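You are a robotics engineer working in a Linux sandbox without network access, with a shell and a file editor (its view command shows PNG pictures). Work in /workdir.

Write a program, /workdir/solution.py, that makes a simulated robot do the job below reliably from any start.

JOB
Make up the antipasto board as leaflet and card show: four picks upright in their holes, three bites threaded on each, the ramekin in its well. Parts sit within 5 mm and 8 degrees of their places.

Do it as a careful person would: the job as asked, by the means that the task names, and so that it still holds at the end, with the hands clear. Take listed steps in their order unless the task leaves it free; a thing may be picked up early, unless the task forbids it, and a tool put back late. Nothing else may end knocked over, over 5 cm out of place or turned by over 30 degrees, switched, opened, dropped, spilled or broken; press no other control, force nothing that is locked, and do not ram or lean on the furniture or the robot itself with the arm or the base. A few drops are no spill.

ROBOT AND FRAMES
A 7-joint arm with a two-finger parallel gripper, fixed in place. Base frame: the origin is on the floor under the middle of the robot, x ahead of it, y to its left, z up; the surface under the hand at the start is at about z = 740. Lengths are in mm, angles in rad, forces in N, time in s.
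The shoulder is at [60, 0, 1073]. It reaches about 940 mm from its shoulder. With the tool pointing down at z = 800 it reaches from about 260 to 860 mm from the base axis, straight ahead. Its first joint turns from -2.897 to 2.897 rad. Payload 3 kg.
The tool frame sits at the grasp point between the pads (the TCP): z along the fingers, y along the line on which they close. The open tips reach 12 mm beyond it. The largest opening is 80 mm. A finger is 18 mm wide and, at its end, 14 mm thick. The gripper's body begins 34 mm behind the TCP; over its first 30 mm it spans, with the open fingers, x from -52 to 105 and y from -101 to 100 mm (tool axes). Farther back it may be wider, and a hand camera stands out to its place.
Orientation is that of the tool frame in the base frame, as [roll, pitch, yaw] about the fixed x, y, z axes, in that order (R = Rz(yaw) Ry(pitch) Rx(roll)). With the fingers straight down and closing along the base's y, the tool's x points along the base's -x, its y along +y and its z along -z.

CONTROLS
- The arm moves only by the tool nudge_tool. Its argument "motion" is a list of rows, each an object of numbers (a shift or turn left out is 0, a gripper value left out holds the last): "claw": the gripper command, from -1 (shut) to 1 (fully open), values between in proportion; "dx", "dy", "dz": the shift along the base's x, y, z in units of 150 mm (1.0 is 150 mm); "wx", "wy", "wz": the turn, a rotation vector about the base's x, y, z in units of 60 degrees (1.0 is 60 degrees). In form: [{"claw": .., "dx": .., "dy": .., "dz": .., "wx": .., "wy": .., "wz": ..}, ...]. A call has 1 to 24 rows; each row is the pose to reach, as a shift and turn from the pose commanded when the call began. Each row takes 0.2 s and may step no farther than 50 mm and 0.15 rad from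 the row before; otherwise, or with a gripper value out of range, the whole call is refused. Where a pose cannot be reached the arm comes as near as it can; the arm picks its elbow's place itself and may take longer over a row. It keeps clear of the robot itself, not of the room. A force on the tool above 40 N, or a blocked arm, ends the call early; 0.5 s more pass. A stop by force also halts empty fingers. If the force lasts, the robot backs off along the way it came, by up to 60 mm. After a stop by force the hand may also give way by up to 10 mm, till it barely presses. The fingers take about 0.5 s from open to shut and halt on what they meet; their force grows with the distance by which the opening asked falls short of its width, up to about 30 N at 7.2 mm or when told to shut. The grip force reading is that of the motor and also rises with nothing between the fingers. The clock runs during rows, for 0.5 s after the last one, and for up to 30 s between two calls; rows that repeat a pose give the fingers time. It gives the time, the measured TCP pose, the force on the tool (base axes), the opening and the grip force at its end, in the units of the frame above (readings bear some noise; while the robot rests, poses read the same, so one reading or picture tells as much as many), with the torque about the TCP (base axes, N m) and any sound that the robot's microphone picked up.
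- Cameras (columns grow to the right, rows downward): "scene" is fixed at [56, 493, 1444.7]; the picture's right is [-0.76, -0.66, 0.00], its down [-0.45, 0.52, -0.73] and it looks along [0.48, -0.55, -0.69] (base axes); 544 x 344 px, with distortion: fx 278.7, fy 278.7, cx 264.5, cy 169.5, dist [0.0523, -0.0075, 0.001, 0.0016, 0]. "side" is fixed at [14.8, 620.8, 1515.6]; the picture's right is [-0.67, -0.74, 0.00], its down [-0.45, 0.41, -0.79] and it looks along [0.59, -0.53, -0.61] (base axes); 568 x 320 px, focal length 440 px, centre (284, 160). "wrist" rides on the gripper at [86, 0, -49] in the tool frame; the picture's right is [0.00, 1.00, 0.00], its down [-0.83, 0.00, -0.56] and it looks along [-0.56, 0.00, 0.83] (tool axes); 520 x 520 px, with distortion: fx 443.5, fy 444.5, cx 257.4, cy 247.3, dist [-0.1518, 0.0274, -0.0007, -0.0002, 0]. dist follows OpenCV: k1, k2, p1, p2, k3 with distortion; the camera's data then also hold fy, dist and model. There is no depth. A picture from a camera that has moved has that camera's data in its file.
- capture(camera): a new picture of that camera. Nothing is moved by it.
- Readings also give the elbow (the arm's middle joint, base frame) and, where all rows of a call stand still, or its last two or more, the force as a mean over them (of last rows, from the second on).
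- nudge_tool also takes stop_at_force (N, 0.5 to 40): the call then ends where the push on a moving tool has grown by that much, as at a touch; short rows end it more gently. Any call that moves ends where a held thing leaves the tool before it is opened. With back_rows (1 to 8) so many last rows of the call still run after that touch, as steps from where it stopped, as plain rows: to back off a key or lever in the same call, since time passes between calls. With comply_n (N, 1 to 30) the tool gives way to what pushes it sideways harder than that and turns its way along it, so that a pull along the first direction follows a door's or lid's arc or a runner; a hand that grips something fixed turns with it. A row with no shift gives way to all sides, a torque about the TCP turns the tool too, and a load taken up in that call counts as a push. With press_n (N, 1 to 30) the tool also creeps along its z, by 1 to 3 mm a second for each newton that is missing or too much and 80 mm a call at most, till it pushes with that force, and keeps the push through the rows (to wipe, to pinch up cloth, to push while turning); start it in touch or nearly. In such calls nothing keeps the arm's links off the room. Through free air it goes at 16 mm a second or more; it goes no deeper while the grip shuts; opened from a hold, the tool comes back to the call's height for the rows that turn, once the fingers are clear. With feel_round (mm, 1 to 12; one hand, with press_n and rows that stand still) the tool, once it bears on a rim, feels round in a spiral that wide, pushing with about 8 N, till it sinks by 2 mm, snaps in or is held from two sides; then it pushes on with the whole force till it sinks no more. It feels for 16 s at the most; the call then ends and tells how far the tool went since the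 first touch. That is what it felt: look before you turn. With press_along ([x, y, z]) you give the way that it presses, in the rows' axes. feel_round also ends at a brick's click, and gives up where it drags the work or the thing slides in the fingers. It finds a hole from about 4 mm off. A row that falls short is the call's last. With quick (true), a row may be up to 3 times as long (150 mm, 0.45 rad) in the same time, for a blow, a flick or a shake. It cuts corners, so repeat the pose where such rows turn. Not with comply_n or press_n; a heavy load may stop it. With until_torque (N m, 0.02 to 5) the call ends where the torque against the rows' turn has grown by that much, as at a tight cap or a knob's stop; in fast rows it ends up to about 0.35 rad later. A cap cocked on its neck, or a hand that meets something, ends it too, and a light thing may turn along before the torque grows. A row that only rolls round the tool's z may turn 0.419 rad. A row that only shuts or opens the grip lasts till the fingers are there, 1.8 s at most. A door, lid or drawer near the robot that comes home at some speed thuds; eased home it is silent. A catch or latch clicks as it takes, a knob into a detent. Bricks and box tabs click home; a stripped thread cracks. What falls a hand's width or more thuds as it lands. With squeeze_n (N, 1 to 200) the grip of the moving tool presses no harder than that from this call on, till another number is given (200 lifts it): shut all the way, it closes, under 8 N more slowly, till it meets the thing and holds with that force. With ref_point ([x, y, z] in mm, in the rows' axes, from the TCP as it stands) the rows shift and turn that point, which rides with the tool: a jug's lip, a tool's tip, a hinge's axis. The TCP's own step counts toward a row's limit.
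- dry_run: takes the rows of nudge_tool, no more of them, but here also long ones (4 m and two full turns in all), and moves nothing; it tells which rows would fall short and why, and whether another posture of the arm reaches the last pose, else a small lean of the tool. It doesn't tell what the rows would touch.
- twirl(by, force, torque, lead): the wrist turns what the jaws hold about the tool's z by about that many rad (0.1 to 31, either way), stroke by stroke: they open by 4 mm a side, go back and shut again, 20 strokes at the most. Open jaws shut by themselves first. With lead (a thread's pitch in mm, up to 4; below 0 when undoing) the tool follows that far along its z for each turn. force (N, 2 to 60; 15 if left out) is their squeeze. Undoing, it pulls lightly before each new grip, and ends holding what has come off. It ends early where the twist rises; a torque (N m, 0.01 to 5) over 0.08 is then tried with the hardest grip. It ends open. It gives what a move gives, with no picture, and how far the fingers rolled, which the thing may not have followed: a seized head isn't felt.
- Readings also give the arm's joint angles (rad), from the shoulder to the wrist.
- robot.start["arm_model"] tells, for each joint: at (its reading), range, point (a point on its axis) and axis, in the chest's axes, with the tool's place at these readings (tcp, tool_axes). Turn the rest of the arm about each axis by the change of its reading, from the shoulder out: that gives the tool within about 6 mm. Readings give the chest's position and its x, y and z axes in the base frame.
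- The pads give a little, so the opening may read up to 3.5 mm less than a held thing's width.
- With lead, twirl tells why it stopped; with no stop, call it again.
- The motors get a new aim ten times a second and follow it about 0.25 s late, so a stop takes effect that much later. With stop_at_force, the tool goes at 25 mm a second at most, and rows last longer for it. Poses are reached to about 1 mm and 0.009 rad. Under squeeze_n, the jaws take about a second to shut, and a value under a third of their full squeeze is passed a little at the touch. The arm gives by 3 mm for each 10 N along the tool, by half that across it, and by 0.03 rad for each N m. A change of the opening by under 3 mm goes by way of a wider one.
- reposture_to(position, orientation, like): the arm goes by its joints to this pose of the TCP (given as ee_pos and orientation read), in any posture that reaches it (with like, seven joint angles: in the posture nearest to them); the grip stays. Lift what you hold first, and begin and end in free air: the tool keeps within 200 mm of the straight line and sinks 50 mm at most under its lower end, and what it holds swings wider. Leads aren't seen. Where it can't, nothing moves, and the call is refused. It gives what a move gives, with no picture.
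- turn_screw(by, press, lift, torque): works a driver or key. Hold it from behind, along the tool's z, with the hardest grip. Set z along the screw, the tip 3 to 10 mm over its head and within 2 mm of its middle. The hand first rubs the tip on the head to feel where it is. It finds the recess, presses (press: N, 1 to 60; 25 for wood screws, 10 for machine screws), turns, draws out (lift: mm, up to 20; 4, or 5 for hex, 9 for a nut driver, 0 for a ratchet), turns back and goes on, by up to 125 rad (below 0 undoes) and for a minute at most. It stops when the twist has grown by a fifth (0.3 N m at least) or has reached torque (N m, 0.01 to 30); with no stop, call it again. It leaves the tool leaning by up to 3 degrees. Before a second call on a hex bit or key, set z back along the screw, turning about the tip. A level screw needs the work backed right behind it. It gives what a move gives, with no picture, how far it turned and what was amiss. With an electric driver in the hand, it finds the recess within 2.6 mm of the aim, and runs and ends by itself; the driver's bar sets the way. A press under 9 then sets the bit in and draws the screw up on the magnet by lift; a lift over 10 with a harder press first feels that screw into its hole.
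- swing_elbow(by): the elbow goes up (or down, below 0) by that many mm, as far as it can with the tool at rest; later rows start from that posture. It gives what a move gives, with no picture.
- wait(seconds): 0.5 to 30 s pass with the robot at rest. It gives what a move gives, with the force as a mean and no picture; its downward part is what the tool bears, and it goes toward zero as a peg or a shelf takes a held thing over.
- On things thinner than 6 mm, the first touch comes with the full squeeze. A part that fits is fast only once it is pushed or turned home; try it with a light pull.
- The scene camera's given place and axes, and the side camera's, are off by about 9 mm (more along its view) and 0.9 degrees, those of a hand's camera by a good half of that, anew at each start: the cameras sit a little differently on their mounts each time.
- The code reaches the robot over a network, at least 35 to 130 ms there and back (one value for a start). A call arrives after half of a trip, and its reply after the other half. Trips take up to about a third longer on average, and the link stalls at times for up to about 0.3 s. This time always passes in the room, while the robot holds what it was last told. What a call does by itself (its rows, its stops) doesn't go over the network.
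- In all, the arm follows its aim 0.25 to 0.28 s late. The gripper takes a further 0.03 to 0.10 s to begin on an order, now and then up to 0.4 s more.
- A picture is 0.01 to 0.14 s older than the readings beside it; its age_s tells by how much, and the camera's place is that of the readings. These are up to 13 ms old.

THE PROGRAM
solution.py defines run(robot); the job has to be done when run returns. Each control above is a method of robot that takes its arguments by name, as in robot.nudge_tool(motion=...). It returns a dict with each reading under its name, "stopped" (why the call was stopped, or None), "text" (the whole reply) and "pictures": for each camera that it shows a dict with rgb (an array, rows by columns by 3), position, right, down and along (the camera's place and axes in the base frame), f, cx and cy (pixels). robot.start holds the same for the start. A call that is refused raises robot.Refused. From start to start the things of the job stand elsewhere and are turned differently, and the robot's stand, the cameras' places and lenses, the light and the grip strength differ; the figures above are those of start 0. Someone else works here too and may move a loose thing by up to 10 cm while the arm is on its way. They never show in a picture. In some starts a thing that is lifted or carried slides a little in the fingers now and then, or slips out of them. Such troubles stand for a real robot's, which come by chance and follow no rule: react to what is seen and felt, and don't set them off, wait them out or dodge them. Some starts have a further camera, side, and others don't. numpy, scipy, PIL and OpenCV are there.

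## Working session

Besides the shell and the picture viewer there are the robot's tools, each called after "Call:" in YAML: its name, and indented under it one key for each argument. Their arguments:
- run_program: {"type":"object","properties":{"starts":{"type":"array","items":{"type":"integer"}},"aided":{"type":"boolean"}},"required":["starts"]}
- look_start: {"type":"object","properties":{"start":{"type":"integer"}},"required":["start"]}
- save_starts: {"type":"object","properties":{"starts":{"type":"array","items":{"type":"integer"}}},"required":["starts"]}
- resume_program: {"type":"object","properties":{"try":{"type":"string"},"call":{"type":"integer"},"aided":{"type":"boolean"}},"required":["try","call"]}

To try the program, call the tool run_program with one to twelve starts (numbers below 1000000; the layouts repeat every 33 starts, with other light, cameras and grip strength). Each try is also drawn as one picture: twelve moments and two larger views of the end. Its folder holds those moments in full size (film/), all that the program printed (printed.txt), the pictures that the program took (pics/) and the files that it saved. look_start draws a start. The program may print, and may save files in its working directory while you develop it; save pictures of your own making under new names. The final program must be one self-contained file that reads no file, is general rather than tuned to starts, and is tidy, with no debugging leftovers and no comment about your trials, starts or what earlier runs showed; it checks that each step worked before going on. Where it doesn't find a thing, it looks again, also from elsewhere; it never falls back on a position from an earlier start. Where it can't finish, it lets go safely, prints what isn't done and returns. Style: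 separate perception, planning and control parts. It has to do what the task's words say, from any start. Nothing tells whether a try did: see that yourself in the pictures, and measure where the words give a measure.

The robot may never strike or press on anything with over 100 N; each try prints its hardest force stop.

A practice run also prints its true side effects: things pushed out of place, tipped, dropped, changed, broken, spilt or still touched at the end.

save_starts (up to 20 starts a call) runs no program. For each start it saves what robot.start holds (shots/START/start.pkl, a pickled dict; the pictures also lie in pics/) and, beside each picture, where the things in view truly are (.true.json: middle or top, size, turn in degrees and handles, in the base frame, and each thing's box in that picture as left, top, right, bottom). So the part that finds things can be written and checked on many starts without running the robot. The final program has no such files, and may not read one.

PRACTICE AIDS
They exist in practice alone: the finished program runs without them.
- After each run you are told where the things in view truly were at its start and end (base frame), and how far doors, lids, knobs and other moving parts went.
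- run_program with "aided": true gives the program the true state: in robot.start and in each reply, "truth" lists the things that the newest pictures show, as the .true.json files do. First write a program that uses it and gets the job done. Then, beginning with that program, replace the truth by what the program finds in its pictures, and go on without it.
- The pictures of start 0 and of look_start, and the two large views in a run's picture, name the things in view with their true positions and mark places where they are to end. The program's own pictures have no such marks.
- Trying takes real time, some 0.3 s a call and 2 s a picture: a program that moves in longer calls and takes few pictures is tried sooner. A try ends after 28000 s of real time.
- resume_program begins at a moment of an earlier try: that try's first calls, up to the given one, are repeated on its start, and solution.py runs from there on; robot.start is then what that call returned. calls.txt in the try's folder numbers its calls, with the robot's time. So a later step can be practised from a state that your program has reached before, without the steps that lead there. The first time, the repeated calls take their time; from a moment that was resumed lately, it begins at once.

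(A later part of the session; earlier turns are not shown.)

```bash
cd /workdir && cat src/p4_job.py
```

```text
# ======================================================================================
# The job
# ======================================================================================

class Job:
    """Surveys the table, then fills the leaflet's places step by step and checks each."""

    SETBACKS_PER_STEP = 14

    def __init__(self, robot):
        self.arm, self.world = Arm(robot), World()
        self.camera = Camera(robot.start["pictures"]["wrist"], self.arm.pose)
        self.planner = Planner(Kinematics(robot.start), self.camera, self.world)
        self.load = None        # kind of the thing in the fingers and its pose in the tool frame
        self.grasp = None       # how it was taken
        self.bearings = []      # directions in which the table lies
        self.searches = 0

    def run(self):
        for attempts_left in (2, 1, 0):
            try:
                self.survey()
                break
            except Setback:
                if not attempts_left:
                    raise
        for step in self.world.steps:
            self.fill(step)

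    # ---- moving and looking

    @property
    def twist(self):
        return polar(self.arm.aim)[3]

    def go(self, goal):
        corners = self.planner.route(self.arm.aim, goal, self.arm.span, self.load)
        if corners is None:
            raise Setback("found no free route")
        self.arm.move(corners, *((30.0, 0.11) if self.load else ()))

    def view(self):
        return View(self.camera, self.arm.picture(), self.arm.pose, self.arm.opening)

    def look_at(self, target, distance, unlike=(), twist=None, tilt=0.0):
        """A view of a point from about a distance, and from another side than the views in `unlike`."""
        twist = np.clip(self.twist, -1.2, 0.8) if twist is None else twist
        lowest = TABLE_Z + 160 + self.load[1][2, 3] + self.load[0].height / 2 if self.load else 0.0
        pose = self.planner.view(target, distance, twist, self.arm.span, unlike, tilt, lowest)
        if pose is None:
            raise Setback("found no place to look from")
        self.go(pose)
        return self.view()

    def add_view(self, views, target, distance, tilt=0.0):
        """The views and one more from another side, or from where the hand is if there is no way there."""
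        try:
            return views + [self.look_at(target, distance, views, tilt=tilt)]
        except Setback:
            return views + [self.view()]

    def overview(self, bearing, near=False):
        """A view from high up toward one bearing: of the whole table's depth, or of its near part."""
        pose = from_polar((430, bearing, 1090, 0, 0, -0.5, 0) if near else (400, bearing, 1130, 0, 0, -0.05, 0))
        if self.world.board is None:
            self.arm.move([pose])
        else:
            self.go(pose)
        view = self.view()
        self.arm.straighten_elbow()
        return view

    # ---- getting to know the table

    def sweep(self):
        """Overviews to both sides for as long as the table goes on."""
        first = float(np.clip(polar(self.arm.aim)[1], -0.9, 1.2))
        views = {first: self.overview(first)}
        for side in (-1, 1) if first < 0.2 else (1, -1):
            bearing = first
            while abs(bearing + 0.48 * side - 0.2) < 1.75:
                ahead = [(*(SHOULDER + r * np.array([np.cos(bearing + side * a), np.sin(bearing + side * a)])), TABLE_Z)
                         for r in np.arange(480, 720, 15) for a in (0.3, 0.34, 0.38)]
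                if not table_goes_on(views[bearing], np.array(ahead)):
                    break
                bearing += 0.48 * side
                views[bearing] = self.overview(bearing)
        self.bearings = sorted(views)
        return list(views.values())

    def survey(self):
        """Finds the furniture, calibrates the camera on the board and lists the loose things."""
        world = self.world
        self.arm.asked_opening = Arm.FULL_OPENING
        views = self.sweep()
        board = find_board(views)
        if board is None:
            views += [self.overview(bearing + 0.24, near=True) for bearing in self.bearings[:-1]]
            board = find_board(views)
        if board is None:
            raise Setback("the board is nowhere to be seen")
        world.board, world.table = board, find_table(views)
        self.map_table(views)
        self.calibrate(views)
        self.map_table(views)

    def map_table(self, views):
        world = self.world
        world.panels, world.prep = find_panels(views, world.board), find_slab(views, PREP_BODY, PREP_SIZE)
        world.things = []
        for view in views:
            update_things(world, view)

    def calibrate(self, overviews):
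        """Views the board from four sides and fits the camera's mount to them."""
        views = []
        for twist, distance, along in ((0.0, 290, 0), (1.3, 210, -50), (-1.2, 210, 50), (-2.5, 250, 0)):
            target = transform(self.world.board, np.array([[along, 0, 0]]))[0]
            views.append(self.look_at(target, distance, views, twist))
        mount = self.camera.mount
        for board in (self.world.board, self.world.board @ yawed(np.pi)):
            pose = calibrate(views, overviews, board)
            if pose is not None:
                self.world.board, self.camera.slack = pose, 1.5
                return
            self.camera.mount = mount
        raise Setback("the board's holes do not fit their model")

    def search(self):
        """Looks over the whole table again, each time from other places."""
        self.searches += 1
        offset, near = (0.0, 0.24, -0.12, 0.12)[self.searches // 2 % 4], self.searches % 2 == 1
        for bearing in sorted(self.bearings, reverse=polar(self.arm.aim)[1] > np.mean(self.bearings)):
            view = self.overview(np.clip(bearing + offset, self.bearings[0], self.bearings[-1]), near)
            update_things(self.world, view)

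    def relocate_board(self):
        """Finds the board again after it has been moved."""
        world = self.world
        bearing = polar(world.board @ FINGERS_DOWN)[1]
        self.rise_clear(1000)
        views = [self.overview(bearing + offset) for offset in (-0.2, 0.2)]
        pose = find_slab(views, BOARD_BODY, BOARD_SIZE)
        if pose is None:
            raise Setback("the board is nowhere to be seen")
        known, world.board = world.board, pose if pose[:3, 0] @ world.board[:3, 0] > 0 else pose @ yawed(np.pi)
        for twist in (0.6, -0.6):
            views.append(self.look_at(world.board[:3, 3], 300, views[2:], twist))
        pose = fit(views, board_patches(world), world.board, level_spread(5, 0.03), (10, 5, 3, 2)).pose
        moved = norm(transform(pose, BOARD_BODY.points) - transform(known, BOARD_BODY.points)).max() > 2.5
        world.board = pose if moved else known

    # ---- one step of the leaflet

    def fill(self, step):
        """Fills the places of one step, trying again after each setback."""
        for _ in range(len(step) + self.SETBACKS_PER_STEP):
            slot = None
            try:
                self.free_hand()
                slot, thing = self.next_part(step)
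                if self.pick_up(thing, slot):
                    self.put_in(slot)
            except Setback as setback:
                print(f"{slot.label if slot else 'next part'}: {setback}")
                self.arm.forget_aim()
            if all(slot.filled for slot in step):
                return
        raise DeadEnd("too many setbacks in one step")

    def next_part(self, step):
        """An empty place of the step and a loose thing for it, from a new search if need be."""
        for looks_left in (3, 2, 1, 0):
            choices = [(slot, thing) for slot, thing in product(step, self.world.things)
                       if not slot.filled and thing.kind is slot.kind]
            slot, thing = min(choices, default=(None, None), key=lambda choice: (choice[1].failures, choice[1].missed))
            if thing and (thing.failures < 3 or looks_left < 3):
                thing.failures += 1
                return slot, thing
            if looks_left:
                self.search()
        raise Setback("cannot find it on the table")

    # ---- taking a thing

    def examine(self, thing):
        """Looks at a thing from two sides. Gives it, or the one of its kind that is now nearest, with the views."""
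        views = []
        for _ in range(5):
            middle = (thing.middle + thing.position) / 2
            view = self.look_at(middle, 300 if thing.missed else viewing_distance(thing.kind), views)
            was_missed = thing.missed
            update_things(self.world, view)
            seen = [t for t in self.world.things
                    if t.kind is thing.kind and not t.missed and norm(t.position - thing.position) < 160]
            if seen and (thing.missed or was_missed):
                thing, views = min(seen, key=lambda t: norm(t.position - thing.position)), []
            elif thing.missed > 1:
                break
            else:
                views.append(view)
                if len(views) > 1 and not thing.missed:
                    return thing, views[-2:]
        raise Setback(f"the {thing.kind.name} is not where it was")

    def locate(self, thing, views):
        """Measures how a thing lies. One that is not upright is harder to make out, so it gets more views."""
        result = measure(views, thing)
        if tilt_of(result.pose) > 0.1:
            if result.share > 0.5:
                thing.pose = result.pose
            for _ in range(2):
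                views = self.add_view(views, thing.position, viewing_distance(thing.kind))
            result = measure(views, thing)
        if result.share < 0.35:
            raise Setback(f"could not make out how the {thing.kind.name} lies")
        thing.pose = result.pose

    def pick_up(self, thing, slot):
        """Measures a thing, takes it and lifts it. Tells whether the grasp suits its place too."""
        arm, kind = self.arm, thing.kind
        arm.asked_opening = jaw_opening(kind)
        thing, views = self.examine(thing)
        self.locate(thing, views)
        self.mind_posture()
        arm.straighten_elbow()
        fitting = self.planner.grasp(thing, slot, self.twist)
        grasp = fitting or self.planner.makeshift_grasp(thing, self.twist)
        if grasp is None:
            raise Setback(f"found no grasp for the {kind.name}")
        self.reach_round(thing, grasp)
        arm.set_fingers(0, squeeze_n=kind.squeeze)
        if not (self.holds(kind) if fitting else arm.grips_something()):
            raise Setback(f"the fingers shut to {arm.opening:.1f} mm, which is not a {kind.name}")
        self.world.things.remove(thing)
        if stands_in_socket(kind, thing.pose):
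            self.world.sockets.append(thing.middle)
        self.load, self.grasp = (kind, grasp.held), grasp
        if fitting:
            self.check_load(self.view(), (0.6, 0.2, 0.004))
        arm.rise(LIFT, 12.0)
        return fitting is not None

    def reach_round(self, thing, grasp):
        """Lowers the open fingers round a thing, after a last look that it is still there."""
        arm, kind = self.arm, thing.kind
        self.go(shifted(grasp.tool, 50 * UP))
        check = fit_outline(self.view(), kind, grasp.thing)
        shift = (check.pose - grasp.thing)[:3, 3]
        if check.share < (0.55 if thing.failures < 2 else 0.25) or norm(shift) > 4:
            raise Setback(f"the {kind.name} does not lie as it was measured")
        grasp.tool, grasp.thing = shifted(grasp.tool, shift / 2), shifted(grasp.thing, shift / 2)
        thing.tried.append(grasp.tool)
        arm.move([shifted(grasp.tool, 36 * UP)])
        graze = 0.8 if kind is PICK and is_lying(grasp.thing) else 0.0      # its stem is barely over the surface
        if arm.lower(grasp.tool[2, 3] - graze, 4.0, 4.0) > 3.0 + graze:
            raise Setback(f"the fingers met something beside the {kind.name}")
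        grasp.tool = arm.pose

    def holds(self, kind):
        return max(Arm.EMPTY_OPENING, 0.95 * kind.width - 4) < self.arm.opening < kind.width + 2

    def check_load(self, view, spread):
        """Makes sure that the thing is still held and measures how it sits in the fingers."""
        kind, held = self.load
        if not self.holds(kind):
            raise Setback(f"the {kind.name} slipped out of the fingers")
        result = measure_held(view, kind, held, spread)
        if result.share > 0.3:
            self.load = (kind, inverse(view.tool) @ result.pose)

    # ---- putting a thing in its place

    def put_in(self, slot):
        """Carries the held thing over its place, works it in, lets go and checks it."""
        arm, kind, slipped = self.arm, slot.kind, False
        try:
            goal = self.hover(slot)
            if kind in BITES:
                self.thread(slot, goal)
            else:
                self.insert(kind, goal)
        except Setback:
            if norm((arm.pose @ self.load[1] - self.world.board @ slot.pose)[:2, 3]) > 30 or arm.grips_something():
                raise
            slipped = True      # right over its place, so it may have fallen in
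        arm.set_fingers(jaw_opening(kind))
        self.load, slot.filled = None, True
        self.rise_clear(self.world.board[2, 3] + PICK_TIP + 45)
        self.check_place(slot, 2 if slipped else 1)

    def check_place(self, slot, times):
        """Makes sure that a thing shows in its place so many times, in up to four views from different sides."""
        place, views = self.world.board @ slot.pose, [self.view()]
        for looks_left in (3, 2, 1, 0):
            if sum(sits_in_place(view, slot.kind, place) for view in views) >= times:
                return
            if looks_left:
                views = self.add_view(views, place[:3, 3], 230, -0.2)
        slot.filled = False
        self.note_fallen(slot.kind, place)
        if slot.kind in BITES:
            self.check_pick(slot, views)
        raise Setback("it did not end in its place")

    def check_pick(self, slot, views):
        """Measures how the pick of a bite leans in its hole, as it may after a touch."""
        slot.lean = measure_tip(views, self.world.board, slot)
        if slot.lean is None:
            for other in self.world.stack_of(slot):
                other.filled = False
            raise DeadEnd(f"the pick for the {slot.kind.name} has come out of its hole")

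    def tool_for(self, goal, height=0.0):
        """Tool pose that holds the load at a height over a goal."""
        return shifted(goal, height * UP) @ inverse(self.load[1])

    def hover(self, slot):
        """Brings the load over its place and looks at it and the board. Gives the pose to let go of it in."""
        for relocated in (False, True):
            seat, cost = self.planner.placing(slot, self.load[1])
            if cost >= UNUSABLE:
                raise Setback(f"cannot reach the place with the {slot.kind.name} held like this")
            goal = seat @ self.load[1]
            self.go(self.planner.over_the_tips(seat, *self.load))
            view = self.view()
            self.check_load(view, (0.3, 2.5, 0.008))
            if relocated or board_is_still_there(view, self.world):
                return goal
            self.relocate_board()

    def insert(self, kind, goal):
        """Lowers a pick or the ramekin into its hole, trying round about where it meets the rim."""
        arm = self.arm
        depth = self.world.board[2, 3] - (goal[2, 3] - kind.height / 2)
        for offset in [0, 0, *search_ring(1.0), *search_ring(2.0), *search_ring(3.2)]:
            aim = shifted(goal, offset)
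            arm.move([self.tool_for(aim, depth + 6)], 25.0)
            seat = self.tool_for(aim)[2, 3]
            left = arm.lower(seat - 2, 4.0, 1.5) - 2
            if 2 < left < depth - 0.7:
                left = arm.lower(seat - 2, 9.0, 1.5) - 2
            if not self.holds(kind):
                raise Setback(f"the {kind.name} slipped out of the fingers")
            if left < depth - 10:
                return
            if left > depth - 0.7:      # it stands on the board, which tells how far it hangs down
                self.load = (kind, inverse(arm.aim) @ shifted(arm.aim @ self.load[1], (depth - left) * UP))
            arm.rise(depth + 6, 8.0)
            self.check_load(self.view(), (0.3, 2.5, 0.01))
        raise Setback(f"the {kind.name} would not go in")

    def thread(self, slot, goal):
        """Lowers a bite gently over the tip of its pick, and measures both anew where it meets the tip.

        Once the tip is in the bore the hand does not go back, for a bite that binds would draw the pick out.
        """
        arm, kind = self.arm, slot.kind
        mouth = self.world.board[2, 3] + PICK_TIP - (goal[2, 3] - kind.height / 2)
        for offset in [0, 0, *search_ring(2.0)[:4]]:
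            aim = shifted(goal, slot.lean + offset)
            arm.move([self.tool_for(aim, mouth + 5)], 25.0)
            seat = self.tool_for(aim)[2, 3]
            if arm.lower(seat + mouth - 9, 2.5, 1.0) < 1.5:
                if norm(slot.lean) > 1.5:
                    arm.move([shifted(arm.aim, -slot.lean)], 2.0)       # stands the pick upright again
                arm.lower(seat, 4.0, 2.5)
                if not self.holds(kind):
                    raise Setback(f"the {kind.name} slipped out of the fingers")
                return
            over, views = self.planner.over_the_tips(arm.aim, *self.load), []
            arm.move([over], 10.0)
            for _ in range(2):
                views = self.add_view(views, (self.world.board @ slot.pose)[:3, 3], 230, -0.2)
            self.check_pick(slot, views)
            self.go(over)
            self.check_load(self.view(), (0.5, 2.5, 0.3))
            if norm(turn_between(self.grasp.held, self.load[1])) > 0.2:
                raise Setback(f"the {kind.name} has turned in the fingers")
        raise Setback(f"the {kind.name} would not go on its pick")

    # ---- getting out of trouble

    def rise_clear(self, z):
        if self.arm.aim[2, 3] < z - 3:
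            self.arm.rise(z - self.arm.aim[2, 3])

    def free_hand(self):
        """Leaves the hand empty and over everything on the table."""
        arm = self.arm
        if self.load and not arm.grips_something():
            self.note_fallen(self.load[0], arm.aim)
            self.load = None
        elif not self.load and arm.asked_opening == 0:
            arm.set_fingers(arm.opening + 13)
        try:
            if self.load:
                self.set_down()
        finally:
            self.mind_posture()
        self.rise_clear(TABLE_Z + 180)

    def note_fallen(self, kind, pose):
        """Notes that a thing is to be looked for on the table under a pose."""
        self.world.things.append(Thing(kind, make_pose((*pose[:2, 3], TABLE_Z + kind.height / 2)), missed=1))

    def mind_posture(self):
        """Brings a contorted arm back into the posture that the planner counts on, high over the table."""
        if not self.arm.is_contorted:
            return
        rest = from_polar((530, polar(self.arm.aim)[1], TABLE_Z + 360, 0, 0, 0, 0))
        with suppress(Setback):
            self.rise_clear(TABLE_Z + 260)
        with suppress(Setback):
            self.go(rest)
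        self.arm.reposture(rest, self.planner.kinematics.joints_for(rest[None])[0][0])

    def set_down(self):
        """Puts the held thing down on a free spot, or else back where it came from, as it does a standing pick."""
        arm, (kind, held) = self.arm, self.load
        if self.world.support_z((arm.aim @ held)[:3, 3]) == self.world.board[2, 3]:
            self.rise_clear(self.planner.over_the_tips(arm.aim, kind, held)[2, 3])
        spot = None if stands_in_socket(kind, self.grasp.thing) else self.planner.parking(kind, self.grasp)
        if spot is None or self.planner.route(arm.aim, shifted(spot, 30 * UP), arm.span, self.load) is None:
            spot = self.grasp.thing @ inverse(held)
        self.go(shifted(spot, 30 * UP))
        arm.lower(spot[2, 3] - 1, 3.0, 2.0)
        arm.set_fingers(jaw_opening(kind))
        self.world.things.append(Thing(kind, arm.pose @ held))
        self.load = None

    def finish(self):
        """Takes the hand well away from the board and says what is done."""
        for _ in range(3):
            try:
                self.free_hand()
                self.rise_clear(TABLE_Z + 260)
                break
            except Setback as setback:
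                print(f"clearing the hand: {setback}")
                self.arm.forget_aim()
        missing = [slot.label for slot in self.world.slots if not slot.filled]
        print("Not done: " + ", ".join(missing) if missing else "The board is made up.")


def run(robot):
    job = Job(robot)
    try:
        job.run()
    except Exception as error:      # whatever went wrong, the hand must still let go and get clear
        print(f"Giving up: {error}")
    job.finish()
```

```bash
cd /workdir && sed -n 195,416p src/p2_plan.py && cat src/p3_control.py
```

```text
    """Cost of having less room than is ample: 1 at the least, prohibitive below it."""
    return np.square(np.maximum(ample - room, 0) / (ample - least)) + UNUSABLE * (room < least)


def viewing_distance(kind):
    return 185.0 if kind in BITES else 230.0


def jaw_opening(kind):
    """Opening with which the fingers pass a thing."""
    return kind.width + 13.0


def grip_height(kind):
    """Where on its axis a thing is taken: a pick near its tip, the ramekin by its rim."""
    return {PICK: kind.height / 2 - 26, RAMEKIN: kind.height / 2 - 3}.get(kind, 0.0)


@dataclass(eq=False)
class Grasp:
    tool: np.ndarray
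    thing: np.ndarray       # the thing's pose, with its z as it is to point in the end

    @property
    def held(self):
        """The thing's pose in the tool frame once the fingers have centred it."""
        held = inverse(self.tool) @ self.thing
        held[1, 3] = 0.0
        return held


PICK_TIP = PICK.height - HOLE_DEPTH     # height of a seated pick's tip over the board


def release_pose(slot, board, depth):
    """Where a thing is let go: in its seat, or, for a bite, threaded `depth` under the pick's tip."""
    pose = slot.pose.copy()
    if slot.kind in BITES:
        pose[2, 3] = max(pose[2, 3], PICK_TIP - depth)
    return board @ pose


def search_ring(radius):
    """Level offsets round an aim, each across from the one before."""
    return [radius * np.array([np.cos(angle), np.sin(angle), 0]) for angle in np.array([0, 3, 1, 4, 2, 5]) * np.pi / 3]


class Planner:
    """Chooses tool poses and routes that the arm reaches with room to spare."""

    def __init__(self, kinematics, camera, world):
        self.kinematics, self.camera, self.world = kinematics, camera, world

    def cost(self, poses, opening, obstacles, rises=(0.0,), room=1.0):
        """Cost of the tool standing at each pose and at the given heights over it. `room` scales the clearances."""
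        margin, links = self.kinematics.solve(poses)
        if max(rises) > 0:
            margin = np.minimum(margin, self.kinematics.solve(shifted(poses, max(rises) * UP))[0])
        cost = 3 * shortage(margin, 0.15, 0.5)
        worst = np.zeros(len(poses))
        for rise in rises:
            usable = cost + worst < UNUSABLE
            if usable.any():
                raised = shifted(poses[usable], rise * UP)
                floor, beside, body = np.divide(obstacles.clearances(raised, opening, links[usable] + rise * UP), room)
                tight = shortage(floor, 0.8, 2) + 4 * shortage(beside, 1, 8) + 4 * shortage(body, 3, 12)
                worst[usable] = np.maximum(worst[usable], tight)
        return cost + worst

    def view(self, target, distance, twist, opening, unlike=(), tilt=0.0, lowest=0.0):
        """Tool pose that has a free sight of a point, from another side than the earlier views; or None."""
        options = list(product(HEADINGS, (-0.4, -0.2, 0.0, 0.2, 0.4), (1.0, 1.3, 1.7)))
        headings, leans, stretches = np.transpose(options)
        in_tool = transform(self.camera.mount, distance * stretches[:, None] * UP)
        poses = np.array([hand_pose(target, heading, lean) @ make_pose(-point)
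                          for heading, lean, point in zip(headings, leans, in_tool)])
        sights = (poses @ self.camera.mount)[:, :3, 2]
        obstacles = Obstacles(self.world)
        cost = self.cost(poses, opening, obstacles, room=5.0) + UNUSABLE * (poses[:, 2, 3] < lowest)
        cost += 0.5 * np.abs(polar(poses)[:, 3] - twist) + 8 * (leans - tilt) ** 2 + 4 * (stretches - 1)
        cost += 10 * ramp(obstacles.from_all(target - sights[:, None] * np.arange(36, 140, 8)[:, None]), 14, 2)
        for view in unlike:
            cost += 8 * ramp(np.arccos(np.clip(sights @ view.pose[:3, 2], -1, 1)), 0.7, 0.2)
        return poses[np.argmin(cost)] if cost.min() < UNUSABLE else None

    def placing(self, slot, held):
        """The best tool pose at which a thing that is held like this can be let go, and its cost."""
        spins = HEADINGS[::6] if slot.kind.square else HEADINGS
        depths = (26.0, 17.0) if slot.kind in BITES else (0.0,)
        seats = [release_pose(slot, self.world.board, depth) @ yawed(spin) for depth, spin in product(depths, spins)]
        poses = np.array(seats) @ inverse(held)
        cost = self.cost(poses, jaw_opening(slot.kind), Obstacles(self.world), (2.0, 20.0, 45.0))
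        cost += np.repeat([(depths[0] - depth) / 6 for depth in depths], len(spins))
        cost += 0.25 * np.abs(polar(poses)[:, 3])
        return poses[np.argmin(cost)], cost.min()

    def over_the_tips(self, tool, kind, held):
        """A tool pose raised so far that the held thing hangs well over the picks."""
        bottom = (tool @ held)[2, 3] - kind.height / 2
        return shifted(tool, (self.world.board[2, 3] + PICK_TIP + 26 - bottom) * UP)

    def parking(self, kind, grasp):
        """Tool pose that sets the held thing down as it lay, on the roomiest spot of the table; or None."""
        obstacles = Obstacles(self.world)
        height = TABLE_Z + grasp.thing[2, 3] - self.world.support_z(grasp.thing[:3, 3])
        spots = np.array([(*(SHOULDER + r * np.array([np.cos(a), np.sin(a)])), height)
                          for r, a in product(np.arange(400, 620, 30), np.arange(-1.4, 1.7, 0.06))])
        inside = np.array([self.world.table_margin(spot) for spot in spots])
        cost = shortage(np.minimum(obstacles.around(spots), inside - 20), 25, 130)
        best = spots[np.argsort(cost + norm(spots - self.world.board[:3, 3]) / 2000)[:4]]
        moves = np.array([yawed(yaw, spot) @ make_pose(-grasp.thing[:3, 3]) for spot, yaw in product(best, HEADINGS)])
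        balls = balls_of(kind, grasp.thing)
        room = np.array([np.min(obstacles.around(points) - balls[:, 3]) for points in transform(moves, balls[:, :3])])
        poses = moves @ grasp.tool
        cost = self.cost(poses, jaw_opening(kind), obstacles, (2.0, 40.0))
        cost += np.abs(polar(poses)[:, 3]) + 5 * shortage(room, 5, 100)
        return poses[np.argmin(cost)] if cost.min() < UNUSABLE else None

    def grasps_round(self, thing, heights, spins, tilts, rolls, farthest, as_ball=False):
        """Grasps at heights on a thing's axis, or round the vertical if it is taken as a ball, drawn back
        (by `farthest` at most) to keep the fingers over the surface. Each comes with its tilt and a cost."""
        kind = thing.kind
        floor = self.world.support_z(thing.position) + {PICK: 1.0, RAMEKIN: 2.0 + WELL_DEPTH}.get(kind, 2.0)
        base = thing.pose if kind.square else along_axis(thing.position, thing.pose[:3, 2])
        ways = [base] + [base @ make_pose(turn=(np.pi, 0, 0))] * int(kind in BITES and is_lying(base) and not as_ball)
        tips = np.concatenate([box_corners(box) for box in finger_boxes(jaw_opening(kind))])
        options = []
        for way, height, spin, tilt, roll in product(ways, heights, spins, np.radians(tilts), np.radians(rolls)):
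            frame = make_pose(thing.position) if as_ball else way
            tool = frame @ hand_pose(height * UP, spin, tilt) @ make_pose(turn=(roll, 0, 0))
            if tool[2, 2] < -0.55 and abs(tool[2, 1]) < 0.55:
                least = max(2.0, (floor - transform(tool, tips)[:, 2].min()) / -tool[2, 2])
                cost = 3 * tilt_of(tool) ** 2 + 2 * tilt ** 2 + 6 * tool[2, 1] ** 2
                options += [(Grasp(tool @ make_pose(-back * UP), way), tilt, cost + 0.25 * back)
                            for back in (least, least + 3.5) if back < farthest and (back == least or back < 9.5)]
        return options

    def rate_grasps(self, thing, options, twist, room=1.0):
        poses, cost = np.array([grasp.tool for grasp, _, _ in options]), np.array([cost for _, _, cost in options])
        cost += 0.25 * np.abs(polar(poses)[:, 3] - twist)
        cost += sum(6 * (norm(turn_between(old, poses)) < 0.3) for old in thing.tried)
        obstacles = Obstacles(self.world, but=thing)
        return cost + self.cost(poses, jaw_opening(thing.kind), obstacles, (0.0, 12.0, 40.0), room)

    def grasp(self, thing, slot, twist):
        """The grasp that suits where a thing lies, its slot and the way between them; or None."""
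        spins = HEADINGS[::6] if thing.kind.square else HEADINGS
        tilts = (-60, -50, -40, -30, -22, -15, -8, 0, 10, 20, 30, 40, 50, 60, 70, 80, 90)
        farthest = 15.0 if thing.kind is PICK and is_lying(thing.pose) else 9.5
        options = self.grasps_round(thing, [grip_height(thing.kind)], spins, tilts, [0], farthest)
        if not options:
            return None
        cost, placings = self.rate_grasps(thing, options, twist), {}
        best, least = None, UNUSABLE
        for index in np.argsort(cost):
            grasp, tilt, _ = options[index]
            if cost[index] >= least:
                break
            if tilt not in placings:
                placings[tilt] = self.placing(slot, grasp.held)
            seat, seat_cost = placings[tilt]
            if cost[index] + seat_cost < least and self.can_carry(thing, grasp, seat):
                best, least = grasp, cost[index] + seat_cost
        return best

    def can_carry(self, thing, grasp, seat):
        load = (thing.kind, grasp.held)
        start, goal = shifted(grasp.tool, LIFT * UP), self.over_the_tips(seat, *load)
        return self.route(start, goal, thing.kind.width, load, but=thing) is not None

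    def makeshift_grasp(self, thing, twist):
        """Any grasp that gets a thing out of a tight spot, to be set down elsewhere; or None."""
        kind = thing.kind
        if stands_in_socket(kind, thing.pose):
            return None
        heights = np.arange(-18, 55, 12) if kind is PICK else [grip_height(kind)]
        spins, farthest = np.arange(48) * np.pi / 24, 9.5 if kind is RAMEKIN else 16.0
        for step in (10, 5):
            rolls = range(-20, 21, step) if kind in BITES else [0]
            options = self.grasps_round(thing, heights, spins, range(-90, 91, step), rolls, farthest)
            if kind in BITES and tilt_of(thing.pose) > 0.15:
                balls = self.grasps_round(thing, heights, spins, range(-50, 51, step), rolls, farthest, as_ball=True)
                options += [(grasp, tilt, cost + 2) for grasp, tilt, cost in balls]
            batches = [options[i:i + 1000] for i in range(0, len(options), 1000)]
            cost = [each for batch in batches for each in self.rate_grasps(thing, batch, twist, 0.7)]
            if min(cost, default=UNUSABLE) < UNUSABLE:
                return options[np.argmin(cost)][0]
        return None

    def route(self, start, goal, opening, load=None, but=None):
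        """Corners of a free route between two tool poses. `load` is the held thing's kind and pose in the tool."""
        obstacles = Obstacles(self.world, but)
        best = (-np.inf, None)
        for corners in self.route_options(start, goal, keep_lean=load is not None):
            poses = np.array([start] + path(start, corners, 30.0, 0.25))
            margin, links = self.kinematics.solve(poses)
            room = np.min(obstacles.clearances(poses, opening, links), axis=0)
            if load:
                balls = balls_of(*load)
                room = np.minimum(room, obstacles.from_all(transform(poses, balls[:, :3]), balls[:, 3]))
            from_ends = [room[i] + 0.25 * norm(poses[:, :3, 3] - poses[i, :3, 3]) for i in (0, -1)]
            spare = np.min(room - np.minimum(25.0, np.minimum(*from_ends)))
            if margin.min() >= min(0.1, margin[0]) and spare > best[0]:
                best = (spare, corners)
            if best[0] > -3:
                break
        return best[1] if best[0] > -18 else None

    @staticmethod
    def route_options(start, goal, keep_lean):
        """Routes from the most direct to the highest, the higher ones also drawn in toward the robot."""
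        yield [goal]
        top = max(start[2, 3], goal[2, 3])
        for z, reach in product(sorted({top, top + 45, max(top, 1010), max(top, 1090)}), (np.inf, 620, 480)):
            corners = []
            for end in (start, goal):
                place = polar(end)
                if place[0] > reach and not keep_lean:
                    place[4:] = 0
                place[0], place[2] = min(place[0], reach), z
                corners.append(from_polar(place))
            yield corners + [goal]


# ======================================================================================
# Control: moving the arm and the fingers
# ======================================================================================

class Setback(Exception):
    """A step did not work out. The job may try it again."""


class DeadEnd(Exception):
    """Something has gone wrong that the job cannot make good."""


class Arm:
    """Turns tool poses into calls of the robot and keeps track of the pose that it was told."""

    ROWS, SHIFT_UNIT, TURN_UNIT = 24, 150.0, np.pi / 3
    FULL_OPENING, EMPTY_OPENING = 80.0, 0.7     # shut fingers that read less than the latter hold nothing

    def __init__(self, robot):
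        self.robot, self.reading = robot, robot.start
        self.aim, self.checks = self.pose, 0
        self.asked_opening = min(self.opening, self.FULL_OPENING)

    @property
    def pose(self):
        return make_pose(self.reading["ee_pos"], Rotation.from_euler("xyz", self.reading["orientation"]).as_rotvec())

    @property
    def opening(self):
        return float(self.reading["opening"])

    @property
    def span(self):
        """The widest that the fingers will stand during the next move."""
        return max(self.opening, self.asked_opening)

    def call(self, control, **arguments):
        try:
            self.reading = control(**arguments)
        except self.robot.Refused as refusal:
            raise Setback(f"the robot refused a call ({refusal})") from refusal

    def row(self, pose):
        shift, turn = (pose - self.aim)[:3, 3] / self.SHIFT_UNIT, turn_between(self.aim, pose) / self.TURN_UNIT
        values = (2 * self.asked_opening / self.FULL_OPENING - 1, *shift, *turn)
        return dict(zip(("claw", "dx", "dy", "dz", "wx", "wy", "wz"), map(float, values)))

    def follow(self, poses, **options):
        """Runs through the poses, one row each. Tells whether it got to the end."""
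        while poses:
            far = np.flatnonzero(norm(turn_between(self.aim, np.array(poses))) > 2.6)
            count = min([self.ROWS, len(poses), *far[:1]])
            self.call(self.robot.nudge_tool, motion=[self.row(pose) for pose in poses[:count]], **options)
            if self.reading["stopped"]:
                return False
            self.aim, poses = poses[count - 1], poses[count:]
        return True

    def correct_aim(self):
        """Each arrival scatters a little; their mean tells where the arm is really being held."""
        shift, turn = (self.pose - self.aim)[:3, 3], turn_between(self.aim, self.pose)
        self.checks = 0 if norm(shift) > 4 or norm(turn) > 0.04 else self.checks + 1
        share = max(1 / (self.checks + 1), 0.15)
        attitude = make_pose(turn=turn_between(np.eye(4), self.aim))
        self.aim = make_pose(self.aim[:3, 3] + share * shift, share * turn) @ attitude

    def forget_aim(self):
        self.aim, self.checks = self.pose, 0

    def move(self, corners, step=42.0, turn=0.135):
        """Goes through free air by way of the corners."""
        poses = path(self.aim, corners, step, turn)
        if not self.follow(poses + poses[-1:]):
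            self.forget_aim()
            raise Setback(f"the arm was stopped on its way ({self.reading['stopped']})")
        self.correct_aim()
        if norm((self.pose - corners[-1])[:3, 3]) > 10:
            raise Setback("the arm fell short of its pose")

    def rise(self, height, step=20.0):
        self.move([shifted(self.aim, height * UP)], step)

    def lower(self, z, force, step):
        """Goes straight down to a height or until a touch. Gives the height that is left."""
        heights = np.linspace(0, z - self.aim[2, 3], int(abs(z - self.aim[2, 3]) / step) + 2)[1:]
        if not self.follow([shifted(self.aim, height * UP) for height in heights], stop_at_force=force):
            self.aim[2, 3] = self.pose[2, 3]
        return self.pose[2, 3] - z

    def set_fingers(self, opening, **options):
        self.asked_opening = float(np.clip(opening, 0, self.FULL_OPENING))
        self.follow([self.aim.copy()] * 2, **options)

    def grips_something(self):
        """Whether the shut fingers still stand apart once they have come to rest."""
        if self.asked_opening > 0:
            return False
        self.forget_aim()
        self.set_fingers(0)
        return self.opening > self.EMPTY_OPENING

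    def straighten_elbow(self):
        """Swings the elbow back up, where the planner expects it, if it has drifted aside."""
        joints = self.reading["joint angles"]
        if abs(np.sin(joints[2]) * np.sin(joints[1])) > 0.12:
            self.call(self.robot.swing_elbow, by=150)
            self.forget_aim()

    @property
    def is_contorted(self):
        """Whether the shoulder or the wrist has flipped over, which brings the joints near their limits."""
        joints = self.reading["joint angles"]
        return abs(joints[2]) > 1.4 or abs(joints[4]) > 2.3 or joints[5] < 0.0

    def reposture(self, pose, joints):
        angles = Rotation.from_matrix(pose[:3, :3]).as_euler("xyz")
        self.call(self.robot.reposture_to,
                  position=pose[:3, 3].tolist(), orientation=angles.tolist(), like=joints.tolist())
        self.forget_aim()

    def picture(self):
        return self.robot.capture(camera="wrist")["pictures"]["wrist"]["rgb"]
```

```bash
cd /workdir && cat test_tail3.py; cat dev_tail.py; cat build.sh; cat tr.sh; ls runs | tail -8; cat runs/027_start95/printed.txt
```

```text
_rng=np.random.default_rng(int(__import__('time').time()*1000)%100000)
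_hover=Job.hover; _count=[0]
def _hover2(self,slot):
    if _count[0]<4 and slot.label not in _seen:
        _seen.add(slot.label); _count[0]+=1
        seat,_=self.planner.placing(slot,self.load[1]); goal=self.planner.over_the_tips(seat,*self.load)
        corners=self.planner.route(self.arm.aim,goal,self.arm.span,self.load)
        poses=path(self.arm.aim,corners,30.0,0.11); share=_rng.uniform(0.05,0.85); n=max(1,int(share*len(poses)))
        self.arm.follow(poses[:n]); self.arm.set_fingers(16); self.arm.set_fingers(0)
        raise Setback('TEST drop at %.2f %s'%(share,self.arm.reading['ee_pos']))
    return _hover(self,slot)
_seen=set()
def _run_picks(self):
    self.survey(); self.fill(self.world.steps[0])
Job.hover=_hover2; Job.run=_run_picks


import pickle as _pk, sys as _sys, traceback as _tb, time as _tm
_run=run; _LOG=[]; _NOTE=open('trace.txt','w')
def _n(*a):
    print(*a,file=_NOTE); _NOTE.flush()
def _tag():
    f=_sys._getframe(2); names=[]; extra={}
    while f:
        if type(f.f_locals.get('self')).__name__=='Job' and 'searches' in vars(f.f_locals['self']):
            names.append(f.f_code.co_name); job=f.f_locals['self']
            for k in ('slot','thing'):
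                o=f.f_locals.get(k)
                if o is not None and k not in extra and hasattr(o,'kind'): extra[k]=(getattr(o,'label',''),o.kind.name,o.pose.copy())
            extra['load']=job.load and (job.load[0].name,job.load[1].copy()); extra['mount']=job.camera.mount.copy(); extra['board']=job.world.board
            extra['filled']=[s.filled for s in job.world.slots]; extra['prep']=job.world.prep; extra['panels']=job.world.panels; extra['table']=job.world.table
            extra['things']=[(t.kind.name,t.pose.copy(),t.missed) for t in job.world.things]
        f=f.f_back
    return '<'.join(n for n in names if n not in ('run','fill','view')),extra
class _Proxy:
    def __init__(s,r): s._r=r; s.start=r.start; s.Refused=r.Refused; s.last=r.start; s.n=0; s.pics=0
    def __getattr__(s,name):
        def call(**kw):
            r=getattr(s._r,name)(**kw); s.n+=1; tag,extra=_tag()
            if name=='capture':
                s.pics+=1; pic=dict(r['pictures'][kw['camera']]); pic['png']=cv2.imencode('.png',pic.pop('rgb'))[1]
                last={k:v for k,v in s.last.items() if k not in('pictures','truth','text')}
                _LOG.append(dict(tag=tag,n=s.n,cam=kw['camera'],pic=pic,p=np.array(last['ee_pos']),R=Rotation.from_euler('xyz',last['orientation']).as_matrix(),truth=r.get('truth'),last=last,**extra))
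                nm=extra.get('load') and extra['load'][0]
                tr=[t for t in r.get('truth') or [] if nm and nm in t['name'] and 'board' not in t['name'] and (nm!='olive' or 'ramekin' not in t['name'])]
                msg=''
                if tr:
                    T=make_pose(last['ee_pos'],Rotation.from_euler('xyz',last['orientation']).as_rotvec()); t=min(tr,key=lambda t:norm(t['centre']-(T@extra['load'][1])[:3,3]))
                    msg='TRUE held %s tilt %s'%(np.round(transform(inverse(T),np.array([t['centre']]))[0],1),t['tilt'])
                _n(s.n,'pic',len(_LOG)-1,tag,msg)
            else:
                s.last=r; k={a:b for a,b in kw.items() if a!='motion'}
                _n(s.n,'t%.0f'%r['time_s'],name[:5],len(kw.get('motion',[])),k or '',tag,r['ee_pos'],'op',r['opening'],'F',r['wrist_force'],'q',np.round(r['joint angles'],1).tolist(),('STOP '+str(r['stopped'])[:70]) if r['stopped'] else '', 'SOUND '+str(r['sound']) if r.get('sound') else '')
                if s.n==1: _n('keys',list(r.keys()))
                for w in ('thud','click','crack','sound','heard'):
                    if w in r['text']: _n('HEARD',r['text'][max(0,r['text'].index(w)-60):][:160].replace('\n',' ')); break
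            return r
        return call
def _wrap(name,show):
    f=globals()[name]
    def g(*a,**k):
        r=f(*a,**k); _n('   ',name,show(r,*a,**k)); return r
    globals()[name]=g
_fs=lambda r:'%s tilt %.0f share %.2f/%d'%(np.round(r.pose[:3,3],1),np.degrees(tilt_of(r.pose)),r.share,r.tried)
_fit=fit
def fit(views,patches,pose,*a,**k):
    r=_fit(views,patches,pose,*a,**k); who=_sys._getframe(1).f_code.co_name
    who=_sys._getframe(2).f_code.co_name if who=='fit_outline' else who
    if who in ('reach_round','board_is_still_there','sits_in_place','measure_tip','relocate_board','measure_spin'): _n('    fit',who,'d',np.round((r.pose-pose)[:3,3],1),_fs(r))
    return r
_wrap('measure',lambda r,v,t,*a:t.kind.name+' '+_fs(r))
_wrap('calibrate',lambda r,v,o,b:'%s mount %s'%(None if r is None else np.round(r[:3,3],1),np.round(v[0].camera.mount[:3,3],1)))
_wrap('measure_held',lambda r,v,k,h,*a:'%s was %s now %s turn %s share %.2f/%d'%(k.name,np.round(h[:3,3],1),np.round((inverse(v.tool)@r.pose)[:3,3],1),np.round(np.degrees(turn_between(h,inverse(v.tool)@r.pose)),1),r.share,r.tried))
_wrap('colour_share',lambda r,v,k,p:'%s %.2f'%(k.name,r))
_wrap('measure_tip',lambda r,*a:'%s'%(None if r is None else np.round(r,1)))
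_print=print
def print(*a,**k):
    _print(*a,**k)
    if 'file' not in k: _n('PRINT',*a)
def run(robot):
    t0=_tm.time(); p=_Proxy(robot)
    try: _run(p)
    except Exception: print(_tb.format_exc()[-900:])
    finally:
        _n('real %.0f s'%(_tm.time()-t0))
        if 'truth' in robot.start: _LOG.insert(len(_LOG),dict(cam='start',truth=robot.start['truth']))
        _pk.dump(_LOG,open('log.pkl','wb')); _pk.dump({k:v for k,v in robot.start.items()},open('start.pkl','wb'))
#!/bin/bash
cd /workdir; cat src/p*.py > solution.py; [ "$1" = dev ] && cat dev_tail.py >> solution.py; python3 -m py_compile solution.py && wc -l solution.py
#!/bin/bash
# tr.sh run pattern before after
sed -E 's/ q \[[^]]*\]//; s/nudge //; s/.stop_at_force.: /saf /; s/STOP stopped in row ([0-9]+): the force on the tool changed.*/TOUCH \1/' runs/$1/trace.txt | grep -m${5:-1} -B$3 -A$4 -E "$2" | cut -c1-175
026_start91
026_start92
027_start87
027_start91
027_start93
027_start94
027_start95
027_start98
pick 1: it did not end in its place
pick 1: the pick would not go in
pick 2: TEST drop at 0.72 [623.2, 317.4, 980.6]
pick 3: the fingers shut to 0.0 mm, which is not a pick
pick 3: TEST drop at 0.35 [674.6, 361.2, 1006.1]
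pick 3: the fingers shut to 0.2 mm, which is not a pick
pick 3: the fingers shut to 0.0 mm, which is not a pick
pick 4: the fingers shut to 0.0 mm, which is not a pick
pick 4: the fingers shut to 0.0 mm, which is not a pick
pick 4: the fingers shut to 0.0 mm, which is not a pick
pick 4: the fingers shut to 0.0 mm, which is not a pick
pick 4: the fingers shut to 0.0 mm, which is not a pick
pick 4: the fingers shut to 0.0 mm, which is not a pick
pick 4: the fingers shut to 0.1 mm, which is not a pick
Giving up: too many setbacks in one step
Not done: pick 4, mozzarella on pick 1, salami on pick 2, mozzarella on pick 3, salami on pick 4, tomato on pick 1, cheese on pick 2, tomato on pick 3, cheese on pick 4, olive on pick 1, olive on pick 2, olive on pick 3, olive on pick 4, ramekin in its well
```

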